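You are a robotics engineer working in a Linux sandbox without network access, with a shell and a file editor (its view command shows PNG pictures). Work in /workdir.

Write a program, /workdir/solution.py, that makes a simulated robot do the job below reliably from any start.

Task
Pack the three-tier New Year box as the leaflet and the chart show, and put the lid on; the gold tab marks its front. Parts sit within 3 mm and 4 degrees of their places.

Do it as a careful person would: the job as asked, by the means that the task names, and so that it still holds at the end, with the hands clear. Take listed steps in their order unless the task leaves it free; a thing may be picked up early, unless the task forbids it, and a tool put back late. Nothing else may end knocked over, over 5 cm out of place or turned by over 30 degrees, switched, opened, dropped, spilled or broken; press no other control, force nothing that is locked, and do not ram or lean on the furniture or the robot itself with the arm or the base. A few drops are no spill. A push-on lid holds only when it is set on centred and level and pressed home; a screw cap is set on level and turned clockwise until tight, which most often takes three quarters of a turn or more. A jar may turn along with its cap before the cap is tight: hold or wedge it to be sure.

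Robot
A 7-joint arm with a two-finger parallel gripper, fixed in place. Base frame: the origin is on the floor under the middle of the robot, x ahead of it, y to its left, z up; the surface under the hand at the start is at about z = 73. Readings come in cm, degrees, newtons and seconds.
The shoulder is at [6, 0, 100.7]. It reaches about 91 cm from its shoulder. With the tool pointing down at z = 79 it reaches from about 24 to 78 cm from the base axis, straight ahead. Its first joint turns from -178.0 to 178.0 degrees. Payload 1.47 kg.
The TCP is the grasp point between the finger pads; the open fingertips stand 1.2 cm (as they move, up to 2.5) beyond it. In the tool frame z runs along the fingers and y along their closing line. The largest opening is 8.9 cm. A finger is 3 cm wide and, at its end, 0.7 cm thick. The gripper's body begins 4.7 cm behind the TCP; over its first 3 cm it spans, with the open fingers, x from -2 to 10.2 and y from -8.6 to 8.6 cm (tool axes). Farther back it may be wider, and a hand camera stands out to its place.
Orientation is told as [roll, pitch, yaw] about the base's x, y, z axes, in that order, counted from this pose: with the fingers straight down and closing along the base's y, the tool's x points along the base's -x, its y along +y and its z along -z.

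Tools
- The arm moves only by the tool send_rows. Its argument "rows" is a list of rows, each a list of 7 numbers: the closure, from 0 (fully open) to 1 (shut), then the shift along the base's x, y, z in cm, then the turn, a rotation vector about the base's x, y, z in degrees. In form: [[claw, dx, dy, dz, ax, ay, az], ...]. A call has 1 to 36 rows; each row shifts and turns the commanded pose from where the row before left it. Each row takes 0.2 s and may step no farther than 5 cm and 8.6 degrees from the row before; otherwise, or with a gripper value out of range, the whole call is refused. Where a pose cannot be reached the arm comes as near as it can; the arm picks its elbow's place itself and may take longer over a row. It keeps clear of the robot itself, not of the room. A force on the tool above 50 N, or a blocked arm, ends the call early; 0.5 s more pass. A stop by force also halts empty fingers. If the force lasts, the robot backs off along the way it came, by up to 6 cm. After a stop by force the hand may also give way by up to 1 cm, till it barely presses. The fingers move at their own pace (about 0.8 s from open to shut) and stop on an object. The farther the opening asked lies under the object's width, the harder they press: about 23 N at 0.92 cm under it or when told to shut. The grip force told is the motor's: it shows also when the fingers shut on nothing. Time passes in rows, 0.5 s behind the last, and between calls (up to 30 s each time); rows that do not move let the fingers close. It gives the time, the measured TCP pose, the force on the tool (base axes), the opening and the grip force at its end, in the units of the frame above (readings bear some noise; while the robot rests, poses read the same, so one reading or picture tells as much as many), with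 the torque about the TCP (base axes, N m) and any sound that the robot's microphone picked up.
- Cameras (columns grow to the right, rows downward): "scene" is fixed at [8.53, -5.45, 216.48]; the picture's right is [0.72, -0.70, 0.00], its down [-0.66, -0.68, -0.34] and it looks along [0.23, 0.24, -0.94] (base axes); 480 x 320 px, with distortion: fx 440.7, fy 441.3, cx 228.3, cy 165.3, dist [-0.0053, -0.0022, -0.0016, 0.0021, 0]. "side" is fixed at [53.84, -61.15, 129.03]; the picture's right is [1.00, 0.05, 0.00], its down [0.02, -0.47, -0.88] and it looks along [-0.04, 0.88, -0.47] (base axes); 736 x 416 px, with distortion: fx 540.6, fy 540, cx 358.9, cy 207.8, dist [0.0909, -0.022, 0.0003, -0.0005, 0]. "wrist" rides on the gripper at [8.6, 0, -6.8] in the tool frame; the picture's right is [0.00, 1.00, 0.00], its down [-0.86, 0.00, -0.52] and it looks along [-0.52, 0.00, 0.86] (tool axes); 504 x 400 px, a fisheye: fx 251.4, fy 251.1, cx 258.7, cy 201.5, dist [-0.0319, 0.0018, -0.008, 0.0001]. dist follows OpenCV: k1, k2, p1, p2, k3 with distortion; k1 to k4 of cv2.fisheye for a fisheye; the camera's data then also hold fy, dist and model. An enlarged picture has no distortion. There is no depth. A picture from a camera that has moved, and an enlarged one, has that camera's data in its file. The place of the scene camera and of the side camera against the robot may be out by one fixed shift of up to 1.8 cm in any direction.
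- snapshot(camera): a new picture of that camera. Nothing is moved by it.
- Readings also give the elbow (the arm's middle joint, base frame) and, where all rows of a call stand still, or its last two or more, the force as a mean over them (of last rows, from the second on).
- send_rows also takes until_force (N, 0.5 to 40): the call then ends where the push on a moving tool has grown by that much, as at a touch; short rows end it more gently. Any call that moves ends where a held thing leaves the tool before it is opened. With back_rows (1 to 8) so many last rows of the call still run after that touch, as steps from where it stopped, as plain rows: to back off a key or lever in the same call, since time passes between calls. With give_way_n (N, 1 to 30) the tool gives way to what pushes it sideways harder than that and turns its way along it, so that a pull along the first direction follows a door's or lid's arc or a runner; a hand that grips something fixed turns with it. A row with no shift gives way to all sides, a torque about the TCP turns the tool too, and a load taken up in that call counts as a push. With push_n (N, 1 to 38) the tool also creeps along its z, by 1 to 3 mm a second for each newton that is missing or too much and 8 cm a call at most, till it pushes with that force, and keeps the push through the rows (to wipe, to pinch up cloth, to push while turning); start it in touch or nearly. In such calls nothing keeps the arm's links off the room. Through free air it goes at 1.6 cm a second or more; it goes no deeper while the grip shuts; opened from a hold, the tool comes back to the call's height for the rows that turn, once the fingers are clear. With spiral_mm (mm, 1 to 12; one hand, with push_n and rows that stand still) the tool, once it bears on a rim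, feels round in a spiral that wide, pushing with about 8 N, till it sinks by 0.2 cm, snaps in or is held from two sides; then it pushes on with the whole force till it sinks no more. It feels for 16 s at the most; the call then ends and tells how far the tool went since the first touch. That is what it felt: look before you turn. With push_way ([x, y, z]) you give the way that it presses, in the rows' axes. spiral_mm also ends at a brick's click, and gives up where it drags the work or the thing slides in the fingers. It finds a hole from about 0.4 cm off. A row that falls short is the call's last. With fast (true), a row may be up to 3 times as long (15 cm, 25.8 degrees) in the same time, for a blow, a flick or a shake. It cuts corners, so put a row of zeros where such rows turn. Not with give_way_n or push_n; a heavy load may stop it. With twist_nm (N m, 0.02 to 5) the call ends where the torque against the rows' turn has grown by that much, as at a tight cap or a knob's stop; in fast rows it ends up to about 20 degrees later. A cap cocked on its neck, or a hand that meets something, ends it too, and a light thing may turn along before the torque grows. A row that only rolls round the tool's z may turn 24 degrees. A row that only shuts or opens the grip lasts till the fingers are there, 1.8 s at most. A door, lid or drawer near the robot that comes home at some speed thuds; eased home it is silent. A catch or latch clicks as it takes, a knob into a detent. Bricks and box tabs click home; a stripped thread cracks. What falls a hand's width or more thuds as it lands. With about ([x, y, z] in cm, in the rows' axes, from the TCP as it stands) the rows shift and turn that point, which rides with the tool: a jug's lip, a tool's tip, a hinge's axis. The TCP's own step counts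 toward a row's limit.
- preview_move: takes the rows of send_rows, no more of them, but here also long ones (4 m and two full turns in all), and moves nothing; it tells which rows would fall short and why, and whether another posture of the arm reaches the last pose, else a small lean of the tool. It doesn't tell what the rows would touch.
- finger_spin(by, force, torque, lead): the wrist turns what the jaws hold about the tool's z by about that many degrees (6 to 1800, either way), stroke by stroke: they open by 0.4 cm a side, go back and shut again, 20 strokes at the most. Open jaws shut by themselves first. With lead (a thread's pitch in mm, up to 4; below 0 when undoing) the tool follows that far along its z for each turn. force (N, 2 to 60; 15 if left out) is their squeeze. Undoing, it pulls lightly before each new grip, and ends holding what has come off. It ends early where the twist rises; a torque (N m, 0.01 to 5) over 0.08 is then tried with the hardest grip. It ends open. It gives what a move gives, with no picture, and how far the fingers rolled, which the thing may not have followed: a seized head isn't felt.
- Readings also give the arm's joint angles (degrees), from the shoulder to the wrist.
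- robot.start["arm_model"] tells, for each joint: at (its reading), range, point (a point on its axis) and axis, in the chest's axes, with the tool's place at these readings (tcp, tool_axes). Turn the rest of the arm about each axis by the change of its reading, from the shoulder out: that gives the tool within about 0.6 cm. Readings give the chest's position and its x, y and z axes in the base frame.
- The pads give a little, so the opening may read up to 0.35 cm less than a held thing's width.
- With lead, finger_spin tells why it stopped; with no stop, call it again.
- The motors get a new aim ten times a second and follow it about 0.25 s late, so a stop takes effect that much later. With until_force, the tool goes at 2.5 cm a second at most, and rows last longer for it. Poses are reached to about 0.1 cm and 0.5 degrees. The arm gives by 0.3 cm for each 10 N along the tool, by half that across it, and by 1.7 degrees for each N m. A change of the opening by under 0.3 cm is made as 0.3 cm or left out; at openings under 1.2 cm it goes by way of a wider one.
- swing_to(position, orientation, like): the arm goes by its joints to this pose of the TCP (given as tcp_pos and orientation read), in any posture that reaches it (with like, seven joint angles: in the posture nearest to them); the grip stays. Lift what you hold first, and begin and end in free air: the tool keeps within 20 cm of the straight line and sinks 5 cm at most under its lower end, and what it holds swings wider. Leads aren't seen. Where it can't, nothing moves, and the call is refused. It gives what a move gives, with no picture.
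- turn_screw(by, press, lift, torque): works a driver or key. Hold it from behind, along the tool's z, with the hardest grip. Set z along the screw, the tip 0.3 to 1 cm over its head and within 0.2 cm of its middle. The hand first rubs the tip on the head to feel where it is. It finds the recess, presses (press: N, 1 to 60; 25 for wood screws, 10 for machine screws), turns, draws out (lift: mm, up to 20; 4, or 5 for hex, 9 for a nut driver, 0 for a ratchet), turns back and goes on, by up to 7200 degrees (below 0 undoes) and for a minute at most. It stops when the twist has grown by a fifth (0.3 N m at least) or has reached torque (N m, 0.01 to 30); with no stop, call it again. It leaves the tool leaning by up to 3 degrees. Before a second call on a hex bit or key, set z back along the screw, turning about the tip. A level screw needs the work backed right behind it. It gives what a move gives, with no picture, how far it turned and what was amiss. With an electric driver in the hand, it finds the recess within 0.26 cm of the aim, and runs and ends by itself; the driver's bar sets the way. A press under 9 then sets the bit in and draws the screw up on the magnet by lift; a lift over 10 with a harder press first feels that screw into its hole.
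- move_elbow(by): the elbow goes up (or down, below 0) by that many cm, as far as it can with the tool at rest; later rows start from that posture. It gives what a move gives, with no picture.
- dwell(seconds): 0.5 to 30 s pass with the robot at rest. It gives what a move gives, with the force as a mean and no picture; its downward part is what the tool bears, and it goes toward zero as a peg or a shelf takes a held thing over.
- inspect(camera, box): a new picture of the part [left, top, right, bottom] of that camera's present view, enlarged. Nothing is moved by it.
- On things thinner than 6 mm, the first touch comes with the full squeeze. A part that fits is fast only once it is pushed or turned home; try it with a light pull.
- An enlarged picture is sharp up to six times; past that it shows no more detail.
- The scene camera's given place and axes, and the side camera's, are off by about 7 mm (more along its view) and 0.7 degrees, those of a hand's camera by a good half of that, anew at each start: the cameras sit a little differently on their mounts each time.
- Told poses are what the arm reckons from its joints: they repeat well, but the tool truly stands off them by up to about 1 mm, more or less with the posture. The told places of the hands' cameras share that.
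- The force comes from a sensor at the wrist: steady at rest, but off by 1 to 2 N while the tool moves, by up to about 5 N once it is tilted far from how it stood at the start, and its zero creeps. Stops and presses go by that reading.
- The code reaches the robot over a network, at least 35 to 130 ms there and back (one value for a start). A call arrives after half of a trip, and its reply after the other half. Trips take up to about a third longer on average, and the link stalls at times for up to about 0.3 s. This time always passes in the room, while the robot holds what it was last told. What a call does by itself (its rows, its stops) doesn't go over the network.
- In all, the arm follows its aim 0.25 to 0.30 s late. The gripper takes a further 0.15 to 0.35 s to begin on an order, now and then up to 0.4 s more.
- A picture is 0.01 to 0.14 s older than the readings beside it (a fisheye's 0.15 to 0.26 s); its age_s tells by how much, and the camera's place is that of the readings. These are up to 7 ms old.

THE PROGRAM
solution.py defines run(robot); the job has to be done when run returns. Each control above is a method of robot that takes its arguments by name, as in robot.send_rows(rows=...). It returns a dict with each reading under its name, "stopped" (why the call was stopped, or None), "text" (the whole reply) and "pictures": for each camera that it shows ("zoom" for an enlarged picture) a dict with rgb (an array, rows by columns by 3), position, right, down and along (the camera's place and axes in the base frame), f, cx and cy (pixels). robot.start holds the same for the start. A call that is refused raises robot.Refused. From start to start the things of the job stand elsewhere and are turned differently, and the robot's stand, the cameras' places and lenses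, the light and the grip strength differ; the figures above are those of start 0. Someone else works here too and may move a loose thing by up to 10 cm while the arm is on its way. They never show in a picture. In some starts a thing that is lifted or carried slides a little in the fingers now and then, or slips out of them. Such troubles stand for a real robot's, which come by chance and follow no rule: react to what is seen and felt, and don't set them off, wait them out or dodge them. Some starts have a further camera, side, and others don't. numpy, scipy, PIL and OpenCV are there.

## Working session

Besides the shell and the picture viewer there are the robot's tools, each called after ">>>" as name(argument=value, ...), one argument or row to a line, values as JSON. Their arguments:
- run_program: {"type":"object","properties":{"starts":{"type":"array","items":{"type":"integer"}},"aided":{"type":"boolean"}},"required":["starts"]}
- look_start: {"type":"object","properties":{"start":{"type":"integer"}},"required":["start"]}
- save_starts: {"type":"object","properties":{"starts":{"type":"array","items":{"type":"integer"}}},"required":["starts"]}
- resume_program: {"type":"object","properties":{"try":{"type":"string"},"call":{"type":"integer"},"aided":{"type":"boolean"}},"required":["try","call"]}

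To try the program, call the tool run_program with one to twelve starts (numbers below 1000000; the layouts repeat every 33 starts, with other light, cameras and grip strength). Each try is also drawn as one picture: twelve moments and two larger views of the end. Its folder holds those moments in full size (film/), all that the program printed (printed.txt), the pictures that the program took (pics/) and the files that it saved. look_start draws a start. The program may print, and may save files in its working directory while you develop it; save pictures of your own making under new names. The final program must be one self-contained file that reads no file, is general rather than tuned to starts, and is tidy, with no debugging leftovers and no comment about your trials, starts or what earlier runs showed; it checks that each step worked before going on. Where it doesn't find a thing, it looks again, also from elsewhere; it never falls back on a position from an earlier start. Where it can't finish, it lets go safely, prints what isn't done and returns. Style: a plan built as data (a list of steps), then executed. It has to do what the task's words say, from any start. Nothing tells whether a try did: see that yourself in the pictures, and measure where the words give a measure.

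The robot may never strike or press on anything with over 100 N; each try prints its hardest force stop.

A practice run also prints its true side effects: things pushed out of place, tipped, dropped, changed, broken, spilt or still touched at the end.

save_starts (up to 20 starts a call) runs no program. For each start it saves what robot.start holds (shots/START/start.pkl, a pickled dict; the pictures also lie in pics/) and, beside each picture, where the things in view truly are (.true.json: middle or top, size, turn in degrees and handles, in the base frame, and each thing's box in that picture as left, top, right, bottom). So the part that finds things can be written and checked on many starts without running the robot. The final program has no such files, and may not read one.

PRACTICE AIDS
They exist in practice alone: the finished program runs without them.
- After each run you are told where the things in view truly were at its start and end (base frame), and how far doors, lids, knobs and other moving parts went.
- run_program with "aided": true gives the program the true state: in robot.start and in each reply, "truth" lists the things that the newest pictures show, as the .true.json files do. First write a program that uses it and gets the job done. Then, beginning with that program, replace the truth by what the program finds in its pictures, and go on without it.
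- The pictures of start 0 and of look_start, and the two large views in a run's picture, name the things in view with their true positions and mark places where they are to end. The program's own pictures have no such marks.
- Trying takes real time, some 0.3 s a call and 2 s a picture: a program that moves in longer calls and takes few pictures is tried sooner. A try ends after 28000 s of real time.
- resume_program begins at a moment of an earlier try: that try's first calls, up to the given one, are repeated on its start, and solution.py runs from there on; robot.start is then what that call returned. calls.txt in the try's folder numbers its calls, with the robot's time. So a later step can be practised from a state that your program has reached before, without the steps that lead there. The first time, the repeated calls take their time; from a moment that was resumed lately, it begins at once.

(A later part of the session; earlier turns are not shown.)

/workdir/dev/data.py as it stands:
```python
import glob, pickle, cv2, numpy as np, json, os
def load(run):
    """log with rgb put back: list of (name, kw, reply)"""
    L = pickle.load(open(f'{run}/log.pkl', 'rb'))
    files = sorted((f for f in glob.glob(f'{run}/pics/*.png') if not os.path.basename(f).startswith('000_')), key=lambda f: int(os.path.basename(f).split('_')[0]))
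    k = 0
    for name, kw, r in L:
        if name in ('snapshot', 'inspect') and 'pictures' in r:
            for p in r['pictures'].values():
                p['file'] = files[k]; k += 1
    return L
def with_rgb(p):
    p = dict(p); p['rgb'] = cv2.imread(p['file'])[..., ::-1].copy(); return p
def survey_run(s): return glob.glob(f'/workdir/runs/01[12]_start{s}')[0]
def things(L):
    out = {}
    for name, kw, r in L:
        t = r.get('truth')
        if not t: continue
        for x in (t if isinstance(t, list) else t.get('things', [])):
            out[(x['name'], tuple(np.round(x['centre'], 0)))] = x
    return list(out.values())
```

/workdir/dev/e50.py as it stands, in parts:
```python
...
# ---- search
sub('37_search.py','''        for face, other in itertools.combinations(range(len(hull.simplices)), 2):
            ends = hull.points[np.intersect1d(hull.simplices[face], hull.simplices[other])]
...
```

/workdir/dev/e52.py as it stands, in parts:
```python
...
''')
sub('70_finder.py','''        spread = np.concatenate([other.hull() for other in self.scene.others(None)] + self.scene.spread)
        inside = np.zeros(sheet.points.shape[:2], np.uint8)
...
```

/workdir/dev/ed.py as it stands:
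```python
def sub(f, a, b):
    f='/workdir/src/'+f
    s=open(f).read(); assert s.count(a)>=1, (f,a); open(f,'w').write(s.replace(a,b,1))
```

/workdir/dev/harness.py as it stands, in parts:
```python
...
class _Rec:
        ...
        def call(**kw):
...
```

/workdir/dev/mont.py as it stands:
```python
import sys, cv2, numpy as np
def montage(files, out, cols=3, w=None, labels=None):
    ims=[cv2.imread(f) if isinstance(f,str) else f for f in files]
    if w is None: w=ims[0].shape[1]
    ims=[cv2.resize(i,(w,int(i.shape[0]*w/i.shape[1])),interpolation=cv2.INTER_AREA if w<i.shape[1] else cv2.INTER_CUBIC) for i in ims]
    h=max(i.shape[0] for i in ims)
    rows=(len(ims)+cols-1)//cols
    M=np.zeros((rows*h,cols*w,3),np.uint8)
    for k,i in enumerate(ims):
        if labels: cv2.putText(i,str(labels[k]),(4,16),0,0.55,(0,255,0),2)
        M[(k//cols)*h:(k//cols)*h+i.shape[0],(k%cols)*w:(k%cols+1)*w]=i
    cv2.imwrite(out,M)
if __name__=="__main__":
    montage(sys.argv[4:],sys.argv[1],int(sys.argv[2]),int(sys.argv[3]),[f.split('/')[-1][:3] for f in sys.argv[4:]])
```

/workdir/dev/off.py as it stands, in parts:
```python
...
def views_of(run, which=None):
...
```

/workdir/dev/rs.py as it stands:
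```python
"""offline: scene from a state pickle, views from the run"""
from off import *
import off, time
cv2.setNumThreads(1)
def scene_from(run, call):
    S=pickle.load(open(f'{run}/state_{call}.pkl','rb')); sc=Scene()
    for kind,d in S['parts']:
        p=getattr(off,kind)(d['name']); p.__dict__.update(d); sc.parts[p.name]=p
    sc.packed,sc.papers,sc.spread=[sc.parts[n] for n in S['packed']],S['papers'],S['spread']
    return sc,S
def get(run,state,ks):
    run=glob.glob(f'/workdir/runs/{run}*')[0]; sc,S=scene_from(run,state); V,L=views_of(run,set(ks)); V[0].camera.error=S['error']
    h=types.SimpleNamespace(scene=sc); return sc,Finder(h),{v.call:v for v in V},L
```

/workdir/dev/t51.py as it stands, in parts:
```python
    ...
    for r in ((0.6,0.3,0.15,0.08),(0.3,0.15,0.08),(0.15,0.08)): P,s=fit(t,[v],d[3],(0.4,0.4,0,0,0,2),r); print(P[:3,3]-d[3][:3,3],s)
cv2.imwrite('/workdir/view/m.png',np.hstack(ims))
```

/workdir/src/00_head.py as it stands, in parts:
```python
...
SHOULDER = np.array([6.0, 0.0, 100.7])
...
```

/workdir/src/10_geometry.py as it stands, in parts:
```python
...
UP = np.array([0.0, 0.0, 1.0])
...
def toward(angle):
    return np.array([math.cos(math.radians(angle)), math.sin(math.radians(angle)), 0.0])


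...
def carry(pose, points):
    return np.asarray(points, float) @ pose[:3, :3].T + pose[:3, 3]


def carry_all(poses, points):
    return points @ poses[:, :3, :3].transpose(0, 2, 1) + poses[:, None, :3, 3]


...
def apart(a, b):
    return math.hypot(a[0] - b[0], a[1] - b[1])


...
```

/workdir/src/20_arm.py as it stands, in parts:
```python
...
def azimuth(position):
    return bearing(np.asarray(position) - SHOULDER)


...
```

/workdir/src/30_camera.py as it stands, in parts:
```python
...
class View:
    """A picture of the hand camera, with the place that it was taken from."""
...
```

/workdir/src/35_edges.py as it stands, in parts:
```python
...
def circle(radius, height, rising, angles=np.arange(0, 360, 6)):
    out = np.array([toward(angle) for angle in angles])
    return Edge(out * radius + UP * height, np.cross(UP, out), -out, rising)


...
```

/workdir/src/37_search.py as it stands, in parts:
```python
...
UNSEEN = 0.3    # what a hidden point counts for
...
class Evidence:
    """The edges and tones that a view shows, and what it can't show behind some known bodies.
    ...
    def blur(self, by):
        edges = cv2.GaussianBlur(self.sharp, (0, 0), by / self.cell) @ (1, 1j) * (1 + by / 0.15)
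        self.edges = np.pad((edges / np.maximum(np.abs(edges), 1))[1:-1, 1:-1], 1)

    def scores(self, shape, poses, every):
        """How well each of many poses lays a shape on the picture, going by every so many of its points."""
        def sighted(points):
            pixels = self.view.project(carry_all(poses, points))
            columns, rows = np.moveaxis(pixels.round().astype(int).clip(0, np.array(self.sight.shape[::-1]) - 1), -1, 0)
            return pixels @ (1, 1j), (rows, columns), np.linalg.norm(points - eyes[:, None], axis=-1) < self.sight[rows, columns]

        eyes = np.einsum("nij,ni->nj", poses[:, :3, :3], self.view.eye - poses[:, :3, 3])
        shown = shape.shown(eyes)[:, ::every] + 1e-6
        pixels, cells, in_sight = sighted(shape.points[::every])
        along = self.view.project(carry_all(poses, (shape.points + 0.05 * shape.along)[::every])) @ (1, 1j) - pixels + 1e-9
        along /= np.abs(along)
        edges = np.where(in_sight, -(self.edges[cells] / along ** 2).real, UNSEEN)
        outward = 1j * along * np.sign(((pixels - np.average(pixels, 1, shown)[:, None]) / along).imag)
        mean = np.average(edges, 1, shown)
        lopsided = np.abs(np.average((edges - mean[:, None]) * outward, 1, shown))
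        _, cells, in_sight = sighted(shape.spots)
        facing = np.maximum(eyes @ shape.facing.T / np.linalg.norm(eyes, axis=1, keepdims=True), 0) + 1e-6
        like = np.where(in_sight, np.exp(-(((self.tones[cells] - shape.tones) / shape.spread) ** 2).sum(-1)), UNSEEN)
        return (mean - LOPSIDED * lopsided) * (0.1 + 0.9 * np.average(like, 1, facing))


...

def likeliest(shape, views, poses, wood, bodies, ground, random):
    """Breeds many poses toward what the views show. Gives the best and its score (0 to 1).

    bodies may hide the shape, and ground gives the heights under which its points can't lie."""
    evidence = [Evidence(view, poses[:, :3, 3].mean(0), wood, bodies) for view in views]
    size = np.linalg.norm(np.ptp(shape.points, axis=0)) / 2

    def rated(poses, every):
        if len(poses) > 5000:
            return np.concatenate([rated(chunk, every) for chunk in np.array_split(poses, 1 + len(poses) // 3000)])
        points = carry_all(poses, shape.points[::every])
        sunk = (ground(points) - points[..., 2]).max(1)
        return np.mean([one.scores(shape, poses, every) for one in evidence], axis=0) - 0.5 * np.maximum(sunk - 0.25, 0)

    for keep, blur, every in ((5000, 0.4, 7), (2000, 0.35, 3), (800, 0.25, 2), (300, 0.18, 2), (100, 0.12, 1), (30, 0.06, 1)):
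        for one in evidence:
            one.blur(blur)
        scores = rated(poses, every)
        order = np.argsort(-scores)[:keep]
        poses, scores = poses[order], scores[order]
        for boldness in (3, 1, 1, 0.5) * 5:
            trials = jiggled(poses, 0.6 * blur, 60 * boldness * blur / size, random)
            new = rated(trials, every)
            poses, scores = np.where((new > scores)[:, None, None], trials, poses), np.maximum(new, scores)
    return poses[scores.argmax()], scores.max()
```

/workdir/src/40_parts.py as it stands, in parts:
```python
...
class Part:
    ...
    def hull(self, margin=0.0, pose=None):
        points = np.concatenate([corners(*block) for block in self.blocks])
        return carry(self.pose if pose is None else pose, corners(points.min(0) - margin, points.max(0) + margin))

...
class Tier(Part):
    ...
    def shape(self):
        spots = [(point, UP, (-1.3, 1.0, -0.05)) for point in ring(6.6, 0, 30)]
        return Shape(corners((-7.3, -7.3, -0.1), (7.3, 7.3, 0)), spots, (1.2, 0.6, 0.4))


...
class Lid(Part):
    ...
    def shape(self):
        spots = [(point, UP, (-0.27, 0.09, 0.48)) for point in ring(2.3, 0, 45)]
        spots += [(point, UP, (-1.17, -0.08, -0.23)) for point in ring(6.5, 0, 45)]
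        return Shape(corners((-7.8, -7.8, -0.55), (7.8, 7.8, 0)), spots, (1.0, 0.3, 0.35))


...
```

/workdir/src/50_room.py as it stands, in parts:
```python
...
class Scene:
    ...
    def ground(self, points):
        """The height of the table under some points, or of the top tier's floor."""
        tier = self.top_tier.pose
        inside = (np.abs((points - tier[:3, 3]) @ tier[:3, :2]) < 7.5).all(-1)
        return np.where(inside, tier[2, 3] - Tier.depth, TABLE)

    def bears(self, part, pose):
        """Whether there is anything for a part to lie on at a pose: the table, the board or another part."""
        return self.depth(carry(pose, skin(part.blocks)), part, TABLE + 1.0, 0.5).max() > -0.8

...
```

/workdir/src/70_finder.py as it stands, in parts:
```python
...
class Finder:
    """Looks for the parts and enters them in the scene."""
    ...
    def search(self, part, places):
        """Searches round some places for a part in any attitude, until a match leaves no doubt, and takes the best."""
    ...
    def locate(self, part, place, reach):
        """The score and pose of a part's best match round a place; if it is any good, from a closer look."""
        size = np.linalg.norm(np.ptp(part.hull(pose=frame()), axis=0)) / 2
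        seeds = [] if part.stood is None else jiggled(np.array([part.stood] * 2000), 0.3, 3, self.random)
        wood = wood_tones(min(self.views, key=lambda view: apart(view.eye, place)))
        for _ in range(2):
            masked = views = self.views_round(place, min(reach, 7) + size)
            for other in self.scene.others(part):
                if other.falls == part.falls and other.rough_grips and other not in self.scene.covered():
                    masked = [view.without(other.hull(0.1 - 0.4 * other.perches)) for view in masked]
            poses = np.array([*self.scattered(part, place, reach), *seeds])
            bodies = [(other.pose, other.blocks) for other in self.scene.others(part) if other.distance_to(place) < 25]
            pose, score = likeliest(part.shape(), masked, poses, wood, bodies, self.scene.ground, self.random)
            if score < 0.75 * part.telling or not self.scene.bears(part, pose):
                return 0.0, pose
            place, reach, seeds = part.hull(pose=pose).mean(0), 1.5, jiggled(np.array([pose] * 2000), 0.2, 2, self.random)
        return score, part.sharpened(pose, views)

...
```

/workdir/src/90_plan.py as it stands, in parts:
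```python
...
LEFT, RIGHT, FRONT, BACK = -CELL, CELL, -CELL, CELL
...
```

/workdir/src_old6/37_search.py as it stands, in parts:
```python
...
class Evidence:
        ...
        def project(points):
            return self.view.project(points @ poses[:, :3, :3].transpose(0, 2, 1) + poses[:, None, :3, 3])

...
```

```bash
cd /workdir/dev && cat > bench_make.py <<'EOF'
"""cases for the divider search from run logs -> /tmp/bench/*.pkl"""
import re, os, sys
from rs import *
os.makedirs('/workdir/bench', exist_ok=True)
REACH={206000:12,172000:10,53000:3,27500:1.5}
for run in sorted(sum((glob.glob(f'/workdir/runs/{b}*') for b in sys.argv[1:]),[])):
    lines=[l for l in open(run+'/printed.txt') if l.strip()]
    L=load(run); pics=[k for k,e in enumerate(L) if e[0] in('snapshot','inspect')]
    states=sorted(int(re.findall(r'state_(\d+)',f)[0]) for f in glob.glob(run+'/state_*.pkl'))
    rows=[]; seen=set()
    for i,l in enumerate(lines):
        m=re.match(r'\s+\[(\d+)\] likeliest (\d+): at \[(.*?)\] up \[(.*?)\] score (\S+)',l)
        if not m: continue
        k,n=int(m[1]),int(m[2]); name=None
        for j in range(i,-1,-1):
            mm=re.search(r'(FELL BACK|NEXT) (\w+ (?:\w+ )?divider)',lines[j])
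            if mm: name=mm[2]; break
        if name: rows.append((k,n,name,np.array(m[3].split(),float),float(m[5])))
    for k,n,name,at,score in rows:
        ks=[p for p in pics if p<=k][-3:]
        V,_=views_of(run,set(ks)); st=max(s for s in states if s<=k); sc,S=scene_from(run,st); V[0].camera.error=S['error']
        a=[azimuth(v.hand[:3,3]) for v in V]; radius=12/math.radians((a[2]-a[0])/2)
        place=SHOULDER*(1,1,0)+toward((a[0]+a[2])/2)*radius+UP*75
        known=[p.middle for p in sc.parts.values() if isinstance(p,Divider) and p.name!=name]
        stray=None
        for j in sorted(range(len(L)),key=lambda j:abs(j-k))[:60]:
            T=[x for x in (L[j][2].get('truth') or []) if 'divider' in x['name'] and all(np.linalg.norm(x['centre']-c)>1.0 for c in known)]
            if T and abs(j-k)<30: stray=T[0]; break
        key=(name,tuple(np.round(place[:2]/4)),n,stray and tuple(np.round(np.array(stray['centre'])/2)))
        if key in seen: continue
        seen.add(key)
        cam=types.SimpleNamespace(seat=V[0].camera.seat,error=S['error'])
        pickle.dump(dict(run=run,call=k,state=st,name=name,place=place,reach=REACH.get(n,12),stray=stray,old=(at,score),cam=cam,
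             views=[{**v.__dict__,'rgb':v.rgb.astype(np.uint8),'camera':None} for v in V]),open(f'/workdir/bench/{os.path.basename(run)}_{k:04d}.pkl','wb'))
        print(os.path.basename(run),k,n,name,np.round(place,1),'old',at,score,stray and (stray['centre'],stray['tilt']))
EOF
python3 bench_make.py 030 > /tmp/bm.txt 2>&1; wc -l /tmp/bm.txt; tail -5 /tmp/bm.txt; du -sh ../bench
```

```text
145 /tmp/bm.txt
030_start82 161 27500 first lower divider [54.5 33.  75. ] old [54.87 31.28 73.11] 0.53 ([44.4, 33.6, 82.3], 90)
030_start82 167 172000 first lower divider [38.4 44.1 75. ] old [45.43 32.34 82.38] 0.39 ([44.4, 33.6, 82.3], 90)
030_start82 179 172000 first lower divider [32.4 33.9 75. ] old [45.64 32.23 83.46] 0.44 ([44.4, 33.6, 82.3], 90)
030_start82 191 172000 first lower divider [38.5 23.4 75. ] old [45.62 32.23 83.31] 0.46 ([44.4, 33.6, 82.3], 90)
030_start82 203 172000 first lower divider [50.3 23.4 75. ] old [45.6  32.46 82.72] 0.43 ([44.4, 33.6, 82.3], 90)
422M	../bench
```

```bash
cd /workdir/dev && cat > bench.py <<'EOF'
"""bench.py half tag [code]: run the search on the saved cases"""
import sys, os
from rs import *
import off
def mkview(d,cam):
    v=View.__new__(View); v.__dict__.update(d,rgb=d['rgb'].astype(np.float32),camera=cam); return v
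_S={}
def case(f):
    c=pickle.load(open(f,'rb')); cam=c['cam']; sc,S=scene_from(c['run'],c['state'])
    if _S.get('run')!=c['run']: _S.update(run=c['run'],views=[mkview(d,cam) for d in pickle.load(open(c['run']+'/views_1.pkl','rb'))])
    F=Finder(types.SimpleNamespace(scene=sc)); F.views=F.as_found=_S['views']; views=[mkview(d,cam) for d in c['views']]
    part=sc.parts[c['name']]
    return c,sc,F,views,part
def one(f):
    c,sc,F,views,part=case(f); t=time.time(); got=[]
    F.views_round=lambda *a: views
    if c['reach']==1.5: part.stood=None
    l0=off.likeliest
    class Done(Exception): pass
    def l1(*a,**k):
        got.append(l0(*a,**k)); raise Done
    off.likeliest=l1
    place=c['place'] if c['reach']>1.5 else c['place']
    try: F.locate(part,place,max(c['reach'],3))
    except Done: pass
    off.likeliest=l0
    pose,score=got[0]; mid=part.hull(pose=pose).mean(0); s=c['stray']
    err=np.linalg.norm(mid-s['centre']) if s else 99; dist=apart(place,s['centre']) if s else 99
    return dict(f=os.path.basename(f)[4:-4],score=score,err=err,dist=dist,mid=mid,pose=pose,reach=c['reach'],old=c['old'][1],bears=sc.bears(part,pose),t=time.time()-t,tilt=s and s['tilt'])
if __name__=='__main__':
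    if len(sys.argv)>3: exec(sys.argv[3],off.__dict__)
    files=[l.strip() for l in open('/workdir/bench/list.txt')]; h=int(sys.argv[1]); files=files[:len(files)//2] if h==0 else files[len(files)//2:]
    pickle.dump([one('/workdir/bench/'+f) for f in files],open(f'/tmp/bench_{sys.argv[2]}_{h}.pkl','wb'))
EOF
cat > bench.sh <<'EOF'
export OMP_NUM_THREADS=1 OPENBLAS_NUM_THREADS=1; cd /workdir/dev
(python3 bench.py 0 $1 "$2" & python3 bench.py 1 $1 "$2"; wait); python3 bench_show.py $1
EOF
cat > bench_show.py <<'EOF'
import pickle,sys,numpy as np
for tag in sys.argv[1:]:
    R=pickle.load(open(f'/tmp/bench_{tag}_0.pkl','rb'))+pickle.load(open(f'/tmp/bench_{tag}_1.pkl','rb'))
    nm=lambda r: r['f'][5:].replace('_0',':')
    print('==',tag,'time %.0f'%np.mean([r['t'] for r in R]))
    print('true ',' '.join('%s %.2f'%(nm(r),r['score']) for r in sorted(R,key=lambda r:r['score']) if r['err']<1.6))
    print('false',' '.join('%s%s %.2f'%(nm(r),'*' if r['dist']<r['reach']*0.9+2 else '',r['score']) for r in sorted(R,key=lambda r:-r['score']) if r['err']>=1.6 and r['bears']))
EOF
awk '{print $1,$2,$3}' /tmp/bm.txt | wc -l; cut -c5-150 /tmp/bm.txt | awk '$3!=27500' | sed 's/ divider//; s/  */ /g' | cut -c6-120
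```

```text
145
77 118 206000 first lower [11.3 62.9 75. ] old [11.21 62.12 78.26] 0.62 ([11.3, 62.7, 75.6], 9)
77 143 206000 first lower [60.2 10.8 75. ] old [60.32 10.54 78.07] 0.34 ([60.2, 10.6, 75.8], 0)
77 155 172000 first lower [72.3 10.7 75. ] old [60.24 10.71 77.95] 0.33 ([60.2, 10.6, 75.8], 0)
77 167 172000 first lower [66.1 21.1 75. ] old [66.89 24.67 74.72] 0.34 ([60.2, 10.6, 75.8], 0)
77 179 172000 first lower [54.2 21.1 75. ] old [51.73 15.03 73.7 ] 0.3 ([60.2, 10.6, 75.8], 0)
77 185 172000 first lower [48.1 10.8 75. ] old [49.25 17.64 73.73] 0.33 ([60.2, 10.6, 75.8], 0)
77 197 172000 first lower [54.2 0.3 75. ] old [63.03 -3.94 83.28] 0.29 ([60.2, 10.6, 75.8], 0)
77 205 172000 first lower [66. 0.4 75. ] old [64.95 -3.66 77.56] 0.35 ([60.2, 10.6, 75.8], 0)
77 259 172000 first lower [74.4 15.9 75. ] old [83.91 27.52 77.08] 0.46 ([60.2, 10.6, 75.8], 0)
77 271 172000 first lower [62.6 25.4 75. ] old [66.95 24.74 74.22] 0.37 ([60.2, 10.6, 75.8], 0)
77 283 172000 first lower [48.7 20.5 75. ] old [51.68 15.08 73.38] 0.41 ([60.2, 10.6, 75.8], 0)
77 295 172000 first lower [46.1 5.7 75. ] old [49.25 17.59 74.04] 0.37 ([60.2, 10.6, 75.8], 0)
77 307 172000 first lower [57.5 -4. 75. ] old [65.04 -3.6 77.34] 0.29 ([60.2, 10.6, 75.8], 0)
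77 313 172000 first lower [71.5 1.1 75. ] old [65.51 -4.02 79.36] 0.35 ([60.2, 10.6, 75.8], 0)
77 359 206000 first crossing [30.8 47.1 75. ] old [30.68 47.26 79.36] 0.89 ([60.2, 10.6, 75.8], 0)
77 396 206000 first crossing [56.7 21.4 75. ] old [56.53 21.81 75.8 ] 0.49 ([60.2, 10.6, 75.8], 0)
77 408 172000 first crossing [68.7 21.4 75. ] old [58.05 23.65 76.9 ] 0.35 ([60.2, 10.6, 75.8], 0)
77 420 172000 first crossing [62.6 31.7 75. ] old [57.89 23.85 76.18] 0.48 ([60.2, 10.6, 75.8], 0)
77 432 172000 first crossing [50.8 31.9 75. ] old [56.06 23.71 77.69] 0.44 ([60.2, 10.6, 75.8], 0)
77 444 172000 first crossing [44.8 21.5 75. ] old [49.2 17.58 74.1 ] 0.39 ([60.2, 10.6, 75.8], 0)
77 456 172000 first crossing [50.7 11.1 75. ] old [56.34 21.65 76. ] 0.45 ([60.2, 10.6, 75.8], 0)
77 468 172000 first crossing [62.6 10.9 75. ] old [57.28 21.96 77.31] 0.4 ([60.2, 10.6, 75.8], 0)
77 549 206000 second lower [15.8 56.7 75. ] old [18.41 58.43 73.33] 0.7 ([60.2, 10.6, 75.8], 0)
77 575 206000 second lower [64. 18.9 75. ] old [62.67 18. 74.02] 0.54 ([60.2, 10.6, 75.8], 0)
77 587 172000 second lower [75.8 18.9 75. ] old [62.55 17.98 73.99] 0.46 ([60.2, 10.6, 75.8], 0)
77 599 172000 second lower [69.9 29.3 75. ] old [65.17 21.14 76.84] 0.46 ([60.2, 10.6, 75.8], 0)
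77 611 172000 second lower [57.9 29.2 75. ] old [64.47 22.44 73.29] 0.41 ([60.2, 10.6, 75.8], 0)
77 623 172000 second lower [52. 19. 75.] old [62.81 18.12 73.27] 0.52 ([60.2, 10.6, 75.8], 0)
77 635 172000 second lower [58. 8.5 75. ] old [62.64 17.96 74.23] 0.41 ([60.2, 10.6, 75.8], 0)
77 649 172000 second lower [70. 8.6 75. ] old [62.68 17.97 74.05] 0.41 ([60.2, 10.6, 75.8], 0)
77 696 172000 second lower [70.1 29.2 75. ] old [62.78 18.06 74. ] 0.44 ([60.2, 10.6, 75.8], 0)
77 732 172000 second lower [58.1 8.4 75. ] old [62.82 18.07 74.19] 0.38 ([60.2, 10.6, 75.8], 0)
77 803 172000 second lower [58.3 29.3 75. ] old [66.87 24.76 74.61] 0.43 ([60.2, 10.6, 75.8], 0)
77 839 172000 second lower [70.2 8.5 75. ] old [63.15 18.15 74.19] 0.39 ([60.2, 10.6, 75.8], 0)
78 100 206000 first lower [46.5 36.6 75. ] old [46.35 36.55 80.44] 0.51 ([46.4, 37.4, 78.9], 28)
78 124 206000 first lower [ 53.4 -14.3 75. ] old [ 53.41 -14.3 77.79] 0.4 ([53.4, -14.3, 75.8], 0)
78 136 172000 first lower [ 65. -14.2 75. ] old [ 64.87 -21.58 75.3 ] 0.36 ([53.4, -14.3, 75.8], 0)
78 148 172000 first lower [59.2 -3.8 75. ] old [ 53.3 -14.2 76.72] 0.39 ([53.4, -14.3, 75.8], 0)
78 160 172000 first lower [47.2 -3.8 75. ] old [ 51.89 -14.28 77.75] 0.41 ([53.4, -14.3, 75.8], 0)
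78 172 172000 first lower [ 41.4 -14.3 75. ] old [ 49.57 -14.33 77.51] 0.31 ([53.4, -14.3, 75.8], 0)
78 178 172000 first lower [ 47.2 -24.5 75. ] old [ 52.53 -14.29 77.59] 0.44 ([53.4, -14.3, 75.8], 0)
78 190 172000 first lower [ 59.3 -24.6 75. ] old [ 56.02 -14.24 77.34] 0.44 ([53.4, -14.3, 75.8], 0)
78 271 206000 second lower [42.8 22.2 75. ] old [41.13 28.85 73.11] 0.72 ([42.9, 28.8, 73.2], 90)
78 308 206000 second lower [ 53.3 -14.2 75. ] old [ 53.3 -14.25 77.73] 0.4 ([53.3, -14.2, 75.8], 0)
78 320 172000 second lower [ 65. -14.1 75. ] old [ 61.33 -21.5 73.8 ] 0.38 ([53.3, -14.2, 75.8], 0)
78 332 172000 second lower [59.2 -3.8 75. ] old [ 53.13 -14.17 77.87] 0.37 ([53.3, -14.2, 75.8], 0)
78 344 172000 second lower [47.4 -3.8 75. ] old [ 51.78 -14.23 77.69] 0.38 ([53.3, -14.2, 75.8], 0)
78 356 172000 second lower [ 41.2 -14.2 75. ] old [ 49.05 -14.24 77.64] 0.31 ([53.3, -14.2, 75.8], 0)
78 362 172000 second lower [ 47.3 -24.6 75. ] old [ 52.45 -14.23 77.65] 0.43 ([53.3, -14.2, 75.8], 0)
78 374 172000 second lower [ 59.5 -24.7 75. ] old [ 56.58 -14.2 76.91] 0.42 ([53.3, -14.2, 75.8], 0)
78 453 206000 third lower [42.5 29.2 75. ] old [46.32 29.96 73.32] 0.73 ([44.6, 29.9, 73.2], 90)
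78 492 206000 third lower [ 53.4 -14.2 75. ] old [ 53.35 -14.27 77.89] 0.38 ([53.3, -14.3, 75.8], 0)
78 504 172000 third lower [ 65.1 -14.2 75. ] old [ 64.82 -21.65 74.24] 0.39 ([53.3, -14.3, 75.8], 0)
78 516 172000 third lower [59.2 -3.9 75. ] old [ 53.14 -14.29 77.58] 0.37 ([53.3, -14.3, 75.8], 0)
78 528 172000 third lower [47.2 -3.9 75. ] old [ 51.83 -14.27 77.57] 0.38 ([53.3, -14.3, 75.8], 0)
78 540 172000 third lower [ 41.1 -14.3 75. ] old [ 49.07 -14.34 77.62] 0.3 ([53.3, -14.3, 75.8], 0)
78 546 172000 third lower [ 47. -24.5 75. ] old [ 52.46 -14.26 77.39] 0.39 ([53.3, -14.3, 75.8], 0)
78 558 172000 third lower [ 59.1 -24.5 75. ] old [ 55.93 -14.25 77.24] 0.4 ([53.3, -14.3, 75.8], 0)
78 606 206000 short [37.2 26.6 75. ] old [37.47 26.01 76.89] 0.58 ([37.5, 26.1, 74.8], 180)
78 631 206000 short [ 55.9 -14.4 75. ] old [ 55.99 -14.5 77.83] 0.36 ([56.0, -14.5, 75.8], 180)
78 643 172000 short [ 67.8 -14.4 75. ] old [ 61.35 -18.55 73.4 ] 0.34 ([56.0, -14.5, 75.8], 180)
78 655 172000 short [62.1 -4.1 75. ] old [60.94 -5.68 73.78] 0.32 ([56.0, -14.5, 75.8], 180)
78 667 172000 short [49.8 -4. 75. ] old [ 54.42 -14.54 77.58] 0.36 ([56.0, -14.5, 75.8], 180)
78 679 172000 short [ 43.9 -14.5 75. ] old [ 40.83 -17.69 79.73] 0.27 ([56.0, -14.5, 75.8], 180)
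78 685 172000 short [ 49.8 -24.7 75. ] old [ 54.72 -14.58 78.35] 0.26 ([56.0, -14.5, 75.8], 180)
78 691 172000 short [ 62.1 -24.9 75. ] old [ 57.88 -14.5 77.76] 0.37 ([56.0, -14.5, 75.8], 180)
78 745 172000 short [69.9 -9.3 75. ] old [ 64.95 -11.68 77.34] 0.34 ([56.0, -14.5, 75.8], 180)
78 757 172000 short [58.5 0.3 75. ] old [60.97 -5.48 73.07] 0.34 ([56.0, -14.5, 75.8], 180)
78 769 172000 short [44.5 -4.8 75. ] old [39.96 -6.11 74.08] 0.34 ([56.0, -14.5, 75.8], 180)
78 781 172000 short [ 41.9 -19.6 75. ] old [ 40.18 -19.77 77.31] 0.26 ([56.0, -14.5, 75.8], 180)
78 787 172000 short [ 53.3 -29.1 75. ] old [ 59.86 -36.88 77.77] 0.47 ([56.0, -14.5, 75.8], 180)
78 799 172000 short [ 67.7 -24.2 75. ] old [ 61.35 -20.22 73.36] 0.34 ([56.0, -14.5, 75.8], 180)
79 103 206000 first lower [38.3 45.5 75. ] old [39.12 45.95 83.47] 0.36 ([36.0, 46.4, 73.9], 68)
79 115 172000 first lower [50.1 45.3 75. ] old [51.69 43.98 80.39] 0.39 ([36.0, 46.4, 73.9], 68)
79 127 172000 first lower [44.3 55.8 75. ] old [51.9 61.66 76.78] 0.44 ([36.0, 46.4, 73.9], 68)
79 148 206000 first lower [51.8 62.1 75. ] old [51.97 61.48 77.19] 0.55 ([36.0, 46.4, 73.9], 68)
80 102 206000 first lower [49.9 15.3 75. ] old [51.72 15.65 77.87] 0.67 ([52.0, 13.8, 77.7], 86)
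80 139 206000 first lower [ 43.6 -33.6 75. ] old [ 43.62 -33.59 77.55] 0.35 ([43.5, -33.6, 75.8], 0)
80 151 172000 first lower [ 55.4 -33.4 75. ] old [ 43.53 -33.25 77.88] 0.35 ([43.5, -33.6, 75.8], 0)
80 163 172000 first lower [ 49.4 -23. 75. ] old [ 53.81 -16.75 73.29] 0.43 ([43.5, -33.6, 75.8], 0)
80 175 172000 first lower [ 37.4 -23. 75. ] old [ 43.96 -33.3 77.77] 0.3 ([43.5, -33.6, 75.8], 0)
80 181 172000 first lower [ 31.6 -33.6 75. ] old [ 43.54 -33.46 77.82] 0.37 ([43.5, -33.6, 75.8], 0)
80 195 172000 first lower [ 37.4 -43.7 75. ] old [ 43.55 -33.63 77.68] 0.31 ([43.5, -33.6, 75.8], 0)
80 201 172000 first lower [ 49.4 -43.7 75. ] old [ 56.87 -41.71 73.2 ] 0.31 ([43.5, -33.6, 75.8], 0)
80 251 172000 first lower [ 57.6 -28.4 75. ] old [ 44.09 -34.09 77.61] 0.37 ([43.5, -33.6, 75.8], 0)
80 263 172000 first lower [ 46. -18.7 75. ] old [ 53.56 -16.74 73.6 ] 0.39 ([43.5, -33.6, 75.8], 0)
80 275 172000 first lower [ 32. -23.8 75. ] old [ 38.65 -30.47 73.46] 0.27 ([43.5, -33.6, 75.8], 0)
80 281 172000 first lower [ 29.4 -38.6 75. ] old [ 38.7 -37.95 73.6 ] 0.25 ([43.5, -33.6, 75.8], 0)
80 289 172000 first lower [ 41. -48.2 75. ] old [ 38.37 -48.67 81.11] 0.28 ([43.5, -33.6, 75.8], 0)
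80 295 172000 first lower [ 54.8 -43. 75. ] old [ 59. -35.76 77.04] 0.31 ([43.5, -33.6, 75.8], 0)
82 98 206000 first lower [39.5 46.9 75. ] old [40.89 47.63 79.81] 0.86 ([39.3, 48.2, 79.5], 79)
82 131 206000 first lower [44.5 33.9 75. ] old [45.58 32.4 82.53] 0.44 ([44.4, 33.6, 82.3], 90)
82 143 172000 first lower [56.4 33.8 75. ] old [52.65 33.68 74.65] 0.53 ([44.4, 33.6, 82.3], 90)
82 155 172000 first lower [50.4 44.2 75. ] old [55.62 31.73 73.37] 0.44 ([44.4, 33.6, 82.3], 90)
82 167 172000 first lower [38.4 44.1 75. ] old [45.43 32.34 82.38] 0.39 ([44.4, 33.6, 82.3], 90)
82 179 172000 first lower [32.4 33.9 75. ] old [45.64 32.23 83.46] 0.44 ([44.4, 33.6, 82.3], 90)
82 191 172000 first lower [38.5 23.4 75. ] old [45.62 32.23 83.31] 0.46 ([44.4, 33.6, 82.3], 90)
82 203 172000 first lower [50.3 23.4 75. ] old [45.6 32.46 82.72] 0.43 ([44.4, 33.6, 82.3], 90)
```

```bash
cd /workdir/dev && python3 - <<'EOF'
import pickle,types
sel={77:[118,124,143,167,173,185,191,205,259,265,359,396,402,549,575,611],78:[100,124,130,136,271,453,606,631,643,655,769,787,793],79:[103,109,115,121,127,133],80:[102,139,163,169,201,295],82:[98,131,137,143,149]}
fix={359:([31.9,45.9,79.0],90),396:([56.8,21.5,75.8],180),402:([56.8,21.5,75.8],180),549:([20,59.3,73.2],90),575:([64.1,18.8,74.2],90),611:([64.1,18.8,74.2],90)}
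import os; out=[]
for r,ks in sel.items():
    for k in ks:
        f=f'030_start{r}_{k:04d}.pkl'
        if not os.path.exists('/workdir/bench/'+f): print('no',f); continue
        out.append(f)
        if r==77 and k in fix:
            c=pickle.load(open('/workdir/bench/'+f,'rb')); c['stray']=dict(centre=fix[k][0],tilt=fix[k][1]); pickle.dump(c,open('/workdir/bench/'+f,'wb'))
open('/workdir/bench/list.txt','w').write('\n'.join(out)+'\n')
for f in os.listdir('/workdir/bench'):
    if f.endswith('pkl') and f not in out: os.remove('/workdir/bench/'+f)
EOF
time bash bench.sh base ""
```

```text
== base time 9
true  80:139 0.34 78:631 0.35 77:143 0.35 78:130 0.38 78:124 0.39 82:131 0.45 77:575 0.51 78:100 0.55 78:606 0.59 77:124 0.60 77:118 0.62 80:102 0.67 78:271 0.72 77:549 0.72 78:453 0.74 82:098 0.87 77:359 0.88
false 79:133 0.58 82:143 0.54 82:149 0.52 78:787 0.47 77:402* 0.46 77:396* 0.44 77:265 0.44 80:163 0.43 79:127 0.43 79:115 0.42 77:191 0.40 77:611 0.40 77:185 0.39 78:793 0.39 79:103* 0.39 79:109 0.38 79:121 0.38 77:259 0.37 78:136 0.37 77:173 0.37 77:205 0.36 77:167 0.36 80:169 0.36 78:769 0.34 78:643 0.33 82:137* 0.32 78:655 0.32 80:295 0.31 80:201 0.30
real	3m31.321s
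user	6m43.438s
sys	0m1.286s
```

```bash
cd /workdir && cp -r src src_old7 && cd dev && PYTHONPATH=. python3 - <<'EOF'
from ed import sub
sub('37_search.py','''    def scores(self, shape, poses, every):
        """How well each of many poses lays a shape on the picture, going by every so many of its points."""
        def sighted(points):
            pixels = self.view.project(carry_all(poses, points))
            columns, rows = np.moveaxis(pixels.round().astype(int).clip(0, np.array(self.sight.shape[::-1]) - 1), -1, 0)
            return pixels @ (1, 1j), (rows, columns), np.linalg.norm(points - eyes[:, None], axis=-1) < self.sight[rows, columns]

        eyes = np.einsum("nij,ni->nj", poses[:, :3, :3], self.view.eye - poses[:, :3, 3])
        shown = shape.shown(eyes)[:, ::every] + 1e-6
        pixels, cells, in_sight = sighted(shape.points[::every])
        along = self.view.project(carry_all(poses, (shape.points + 0.05 * shape.along)[::every])) @ (1, 1j) - pixels + 1e-9
        along /= np.abs(along)
        edges = np.where(in_sight, -(self.edges[cells] / along ** 2).real, UNSEEN)
        outward = 1j * along * np.sign(((pixels - np.average(pixels, 1, shown)[:, None]) / along).imag)
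        mean = np.average(edges, 1, shown)
        lopsided = np.abs(np.average((edges - mean[:, None]) * outward, 1, shown))
        _, cells, in_sight = sighted(shape.spots)
''','''    def sighted(self, points):
        """The pixels of some points as complex numbers, their cells, and whether they are in sight."""
        pixels = self.view.project(points)
        columns, rows = np.moveaxis(pixels.round().astype(int).clip(0, np.array(self.sight.shape[::-1]) - 1), -1, 0)
        return pixels @ (1, 1j), (rows, columns), np.linalg.norm(points - self.view.eye, axis=-1) < self.sight[rows, columns]

    def lines(self, points, ahead):
        """For the short lines from some points: their pixels and directions, and how well edges run along (nan if hidden)."""
        pixels, cells, in_sight = self.sighted(points)
        along = self.view.project(ahead) @ (1, 1j) - pixels + 1e-9
        along /= np.abs(along)
        return pixels, along, np.where(in_sight, -(self.edges[cells] / along ** 2).real, np.nan)

    def scores(self, shape, poses, every, lines, stale):
        """How well each of many poses lays a shape on the picture, going by every so many of its points."""
        eyes = np.einsum("nij,ni->nj", poses[:, :3, :3], self.view.eye - poses[:, :3, 3])
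        shown = shape.shown(eyes)[:, ::every] + 1e-6
        pixels, along, edges = self.lines(*lines)
        edges = np.nan_to_num(np.minimum(edges, np.maximum(edges - stale, 0)), nan=UNSEEN)
        outward = 1j * along * np.sign(((pixels - np.average(pixels, 1, shown)[:, None]) / along).imag)
        mean = np.average(edges, 1, shown)
        lopsided = np.abs(np.average((edges - mean[:, None]) * outward, 1, shown))
        _, cells, in_sight = self.sighted(carry_all(poses, shape.spots))
''')
sub('37_search.py','def likeliest(shape, views, poses, wood, bodies, ground, random):','STALE, OLD_BLUR, OLD_COUNT, OLD_MEAN, RIMS = 1.0, 0.12, 2, False, 0\n\n\ndef likeliest(shape, views, earlier, poses, wood, bodies, ground, random):')
sub('37_search.py','''    size = np.linalg.norm(np.ptp(shape.points, axis=0)) / 2
''','''    old = [Evidence(view, poses[:, :3, 3].mean(0), wood, []) for view in earlier]
    size = np.linalg.norm(np.ptp(shape.points, axis=0)) / 2
''')
sub('37_search.py','''        points = carry_all(poses, shape.points[::every])
        sunk = (ground(points) - points[..., 2]).max(1)
        return np.mean([one.scores(shape, poses, every) for one in evidence], axis=0) - 0.5 * np.maximum(sunk - 0.25, 0)
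''','''        lines = [carry_all(poses, points[::every]) for points in (shape.points, shape.points + 0.05 * shape.along)]
        sunk = (ground(lines[0]) - lines[0][..., 2]).max(1)
        stale = STALE * (np.mean if OLD_MEAN else np.max)([np.fmax(one.lines(*lines)[2], 0) for one in old] or [0], axis=0)
        return np.mean([one.scores(shape, poses, every, lines, stale) for one in evidence], axis=0) - 0.5 * np.maximum(sunk - 0.25, 0)
''')
sub('37_search.py','''            one.blur(blur)
''','''            one.blur(blur)
        for one in old:
            one.blur(max(blur, OLD_BLUR))
''')
sub('70_finder.py','pose, score = likeliest(part.shape(), masked, poses,','earlier = sorted(self.as_found, key=lambda view: apart(view.eye, place))[:OLD_COUNT]\n            pose, score = likeliest(part.shape(), masked, earlier, poses,')
EOF
time bash bench.sh s1 ""; bash bench.sh s2 "OLD_MEAN=True; OLD_COUNT=3; STALE=1.3"
```

```text
== s1 time 12
true  79:103 0.21 82:131 0.28 82:143 0.30 77:611 0.31 77:185 0.31 77:143 0.33 78:631 0.34 80:139 0.34 78:130 0.36 78:124 0.37 77:396 0.38 77:402 0.38 78:606 0.38 78:100 0.50 77:575 0.50 82:098 0.52 80:102 0.54 78:271 0.65 77:549 0.68 78:453 0.68 77:359 0.80
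false 80:163 0.37 77:259 0.36 78:136 0.32 77:167 0.32 78:787 0.31 78:643 0.29 79:115 0.27 80:201 0.26 78:655 0.25 77:205 0.24 78:769 0.22 79:109 0.20 77:118* 0.20 78:793 0.20 82:149 0.20 79:121 0.19 80:169 0.18 82:137* 0.18 77:173 0.15 77:191 0.15 79:133 0.13 77:265 0.09
Still running in the background as job /tmp/bash_jobs.1000/6b31f11e180f (pid 10777).
real	4m46.315s
user	9m6.398s
sys	0m1.393s
```

```bash
cd /workdir/dev && python3 bench_show.py s2; cat > bench_ov.py <<'EOF'
"""bench_ov.py tag run:call... : new views and old views with the found pose"""
from bench import *
R=pickle.load(open(f'/tmp/bench_{sys.argv[1]}_0.pkl','rb'))+pickle.load(open(f'/tmp/bench_{sys.argv[1]}_1.pkl','rb')); rows=[]
for a in sys.argv[2:]:
    r=[r for r in R if r['f'][5:].replace('_0',':')==a][0]; c,sc,F,views,part=case('/workdir/bench/030_'+r['f']+'.pkl'); P=r['pose']; ims=[]
    for v in views+sorted(F.views,key=lambda v:apart(v.eye,c['place']))[:3]:
        im=bgr(v.rgb).copy(); s=int(24*v.focus[0]/np.linalg.norm(v.eye-r['mid'])); m=v.project(r['mid']); k=260/s
        im=cv2.resize(cv2.getRectSubPix(im,(s,s),tuple(map(float,m))),(260,260))
        for q in v.project(carry(P,part.shape().edges(carry(np.linalg.inv(P),v.eye))[0].points))[::2]: cv2.circle(im,tuple(np.int32((q-m)*k+130)),1,(0,255,0),-1)
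        cv2.putText(im,a,(2,12),0,0.45,(255,0,0),1); ims.append(im)
    rows.append(np.hstack(ims))
cv2.imwrite('/workdir/view/m.png',np.vstack(rows))
EOF
python3 bench_ov.py s1 80:163 77:259 78:136 78:787 79:115
```

```text
== s2 time 14
true  77:185 0.31 77:611 0.32 82:143 0.33 82:131 0.33 77:143 0.33 80:139 0.34 78:631 0.36 77:396 0.37 77:402 0.37 78:130 0.38 78:606 0.39 78:124 0.40 78:100 0.49 77:575 0.51 80:102 0.56 82:098 0.59 77:549 0.67 78:271 0.67 78:453 0.69 77:359 0.81
false 80:163 0.38 77:259 0.36 78:136 0.33 77:167 0.30 78:643 0.27 80:201 0.26 77:205 0.26 78:769 0.26 79:115 0.25 82:137* 0.25 79:103* 0.22 79:109 0.21 77:118* 0.20 80:169 0.19 79:121 0.19 77:191 0.16 82:149 0.15 77:265 0.13 78:793 0.11
```

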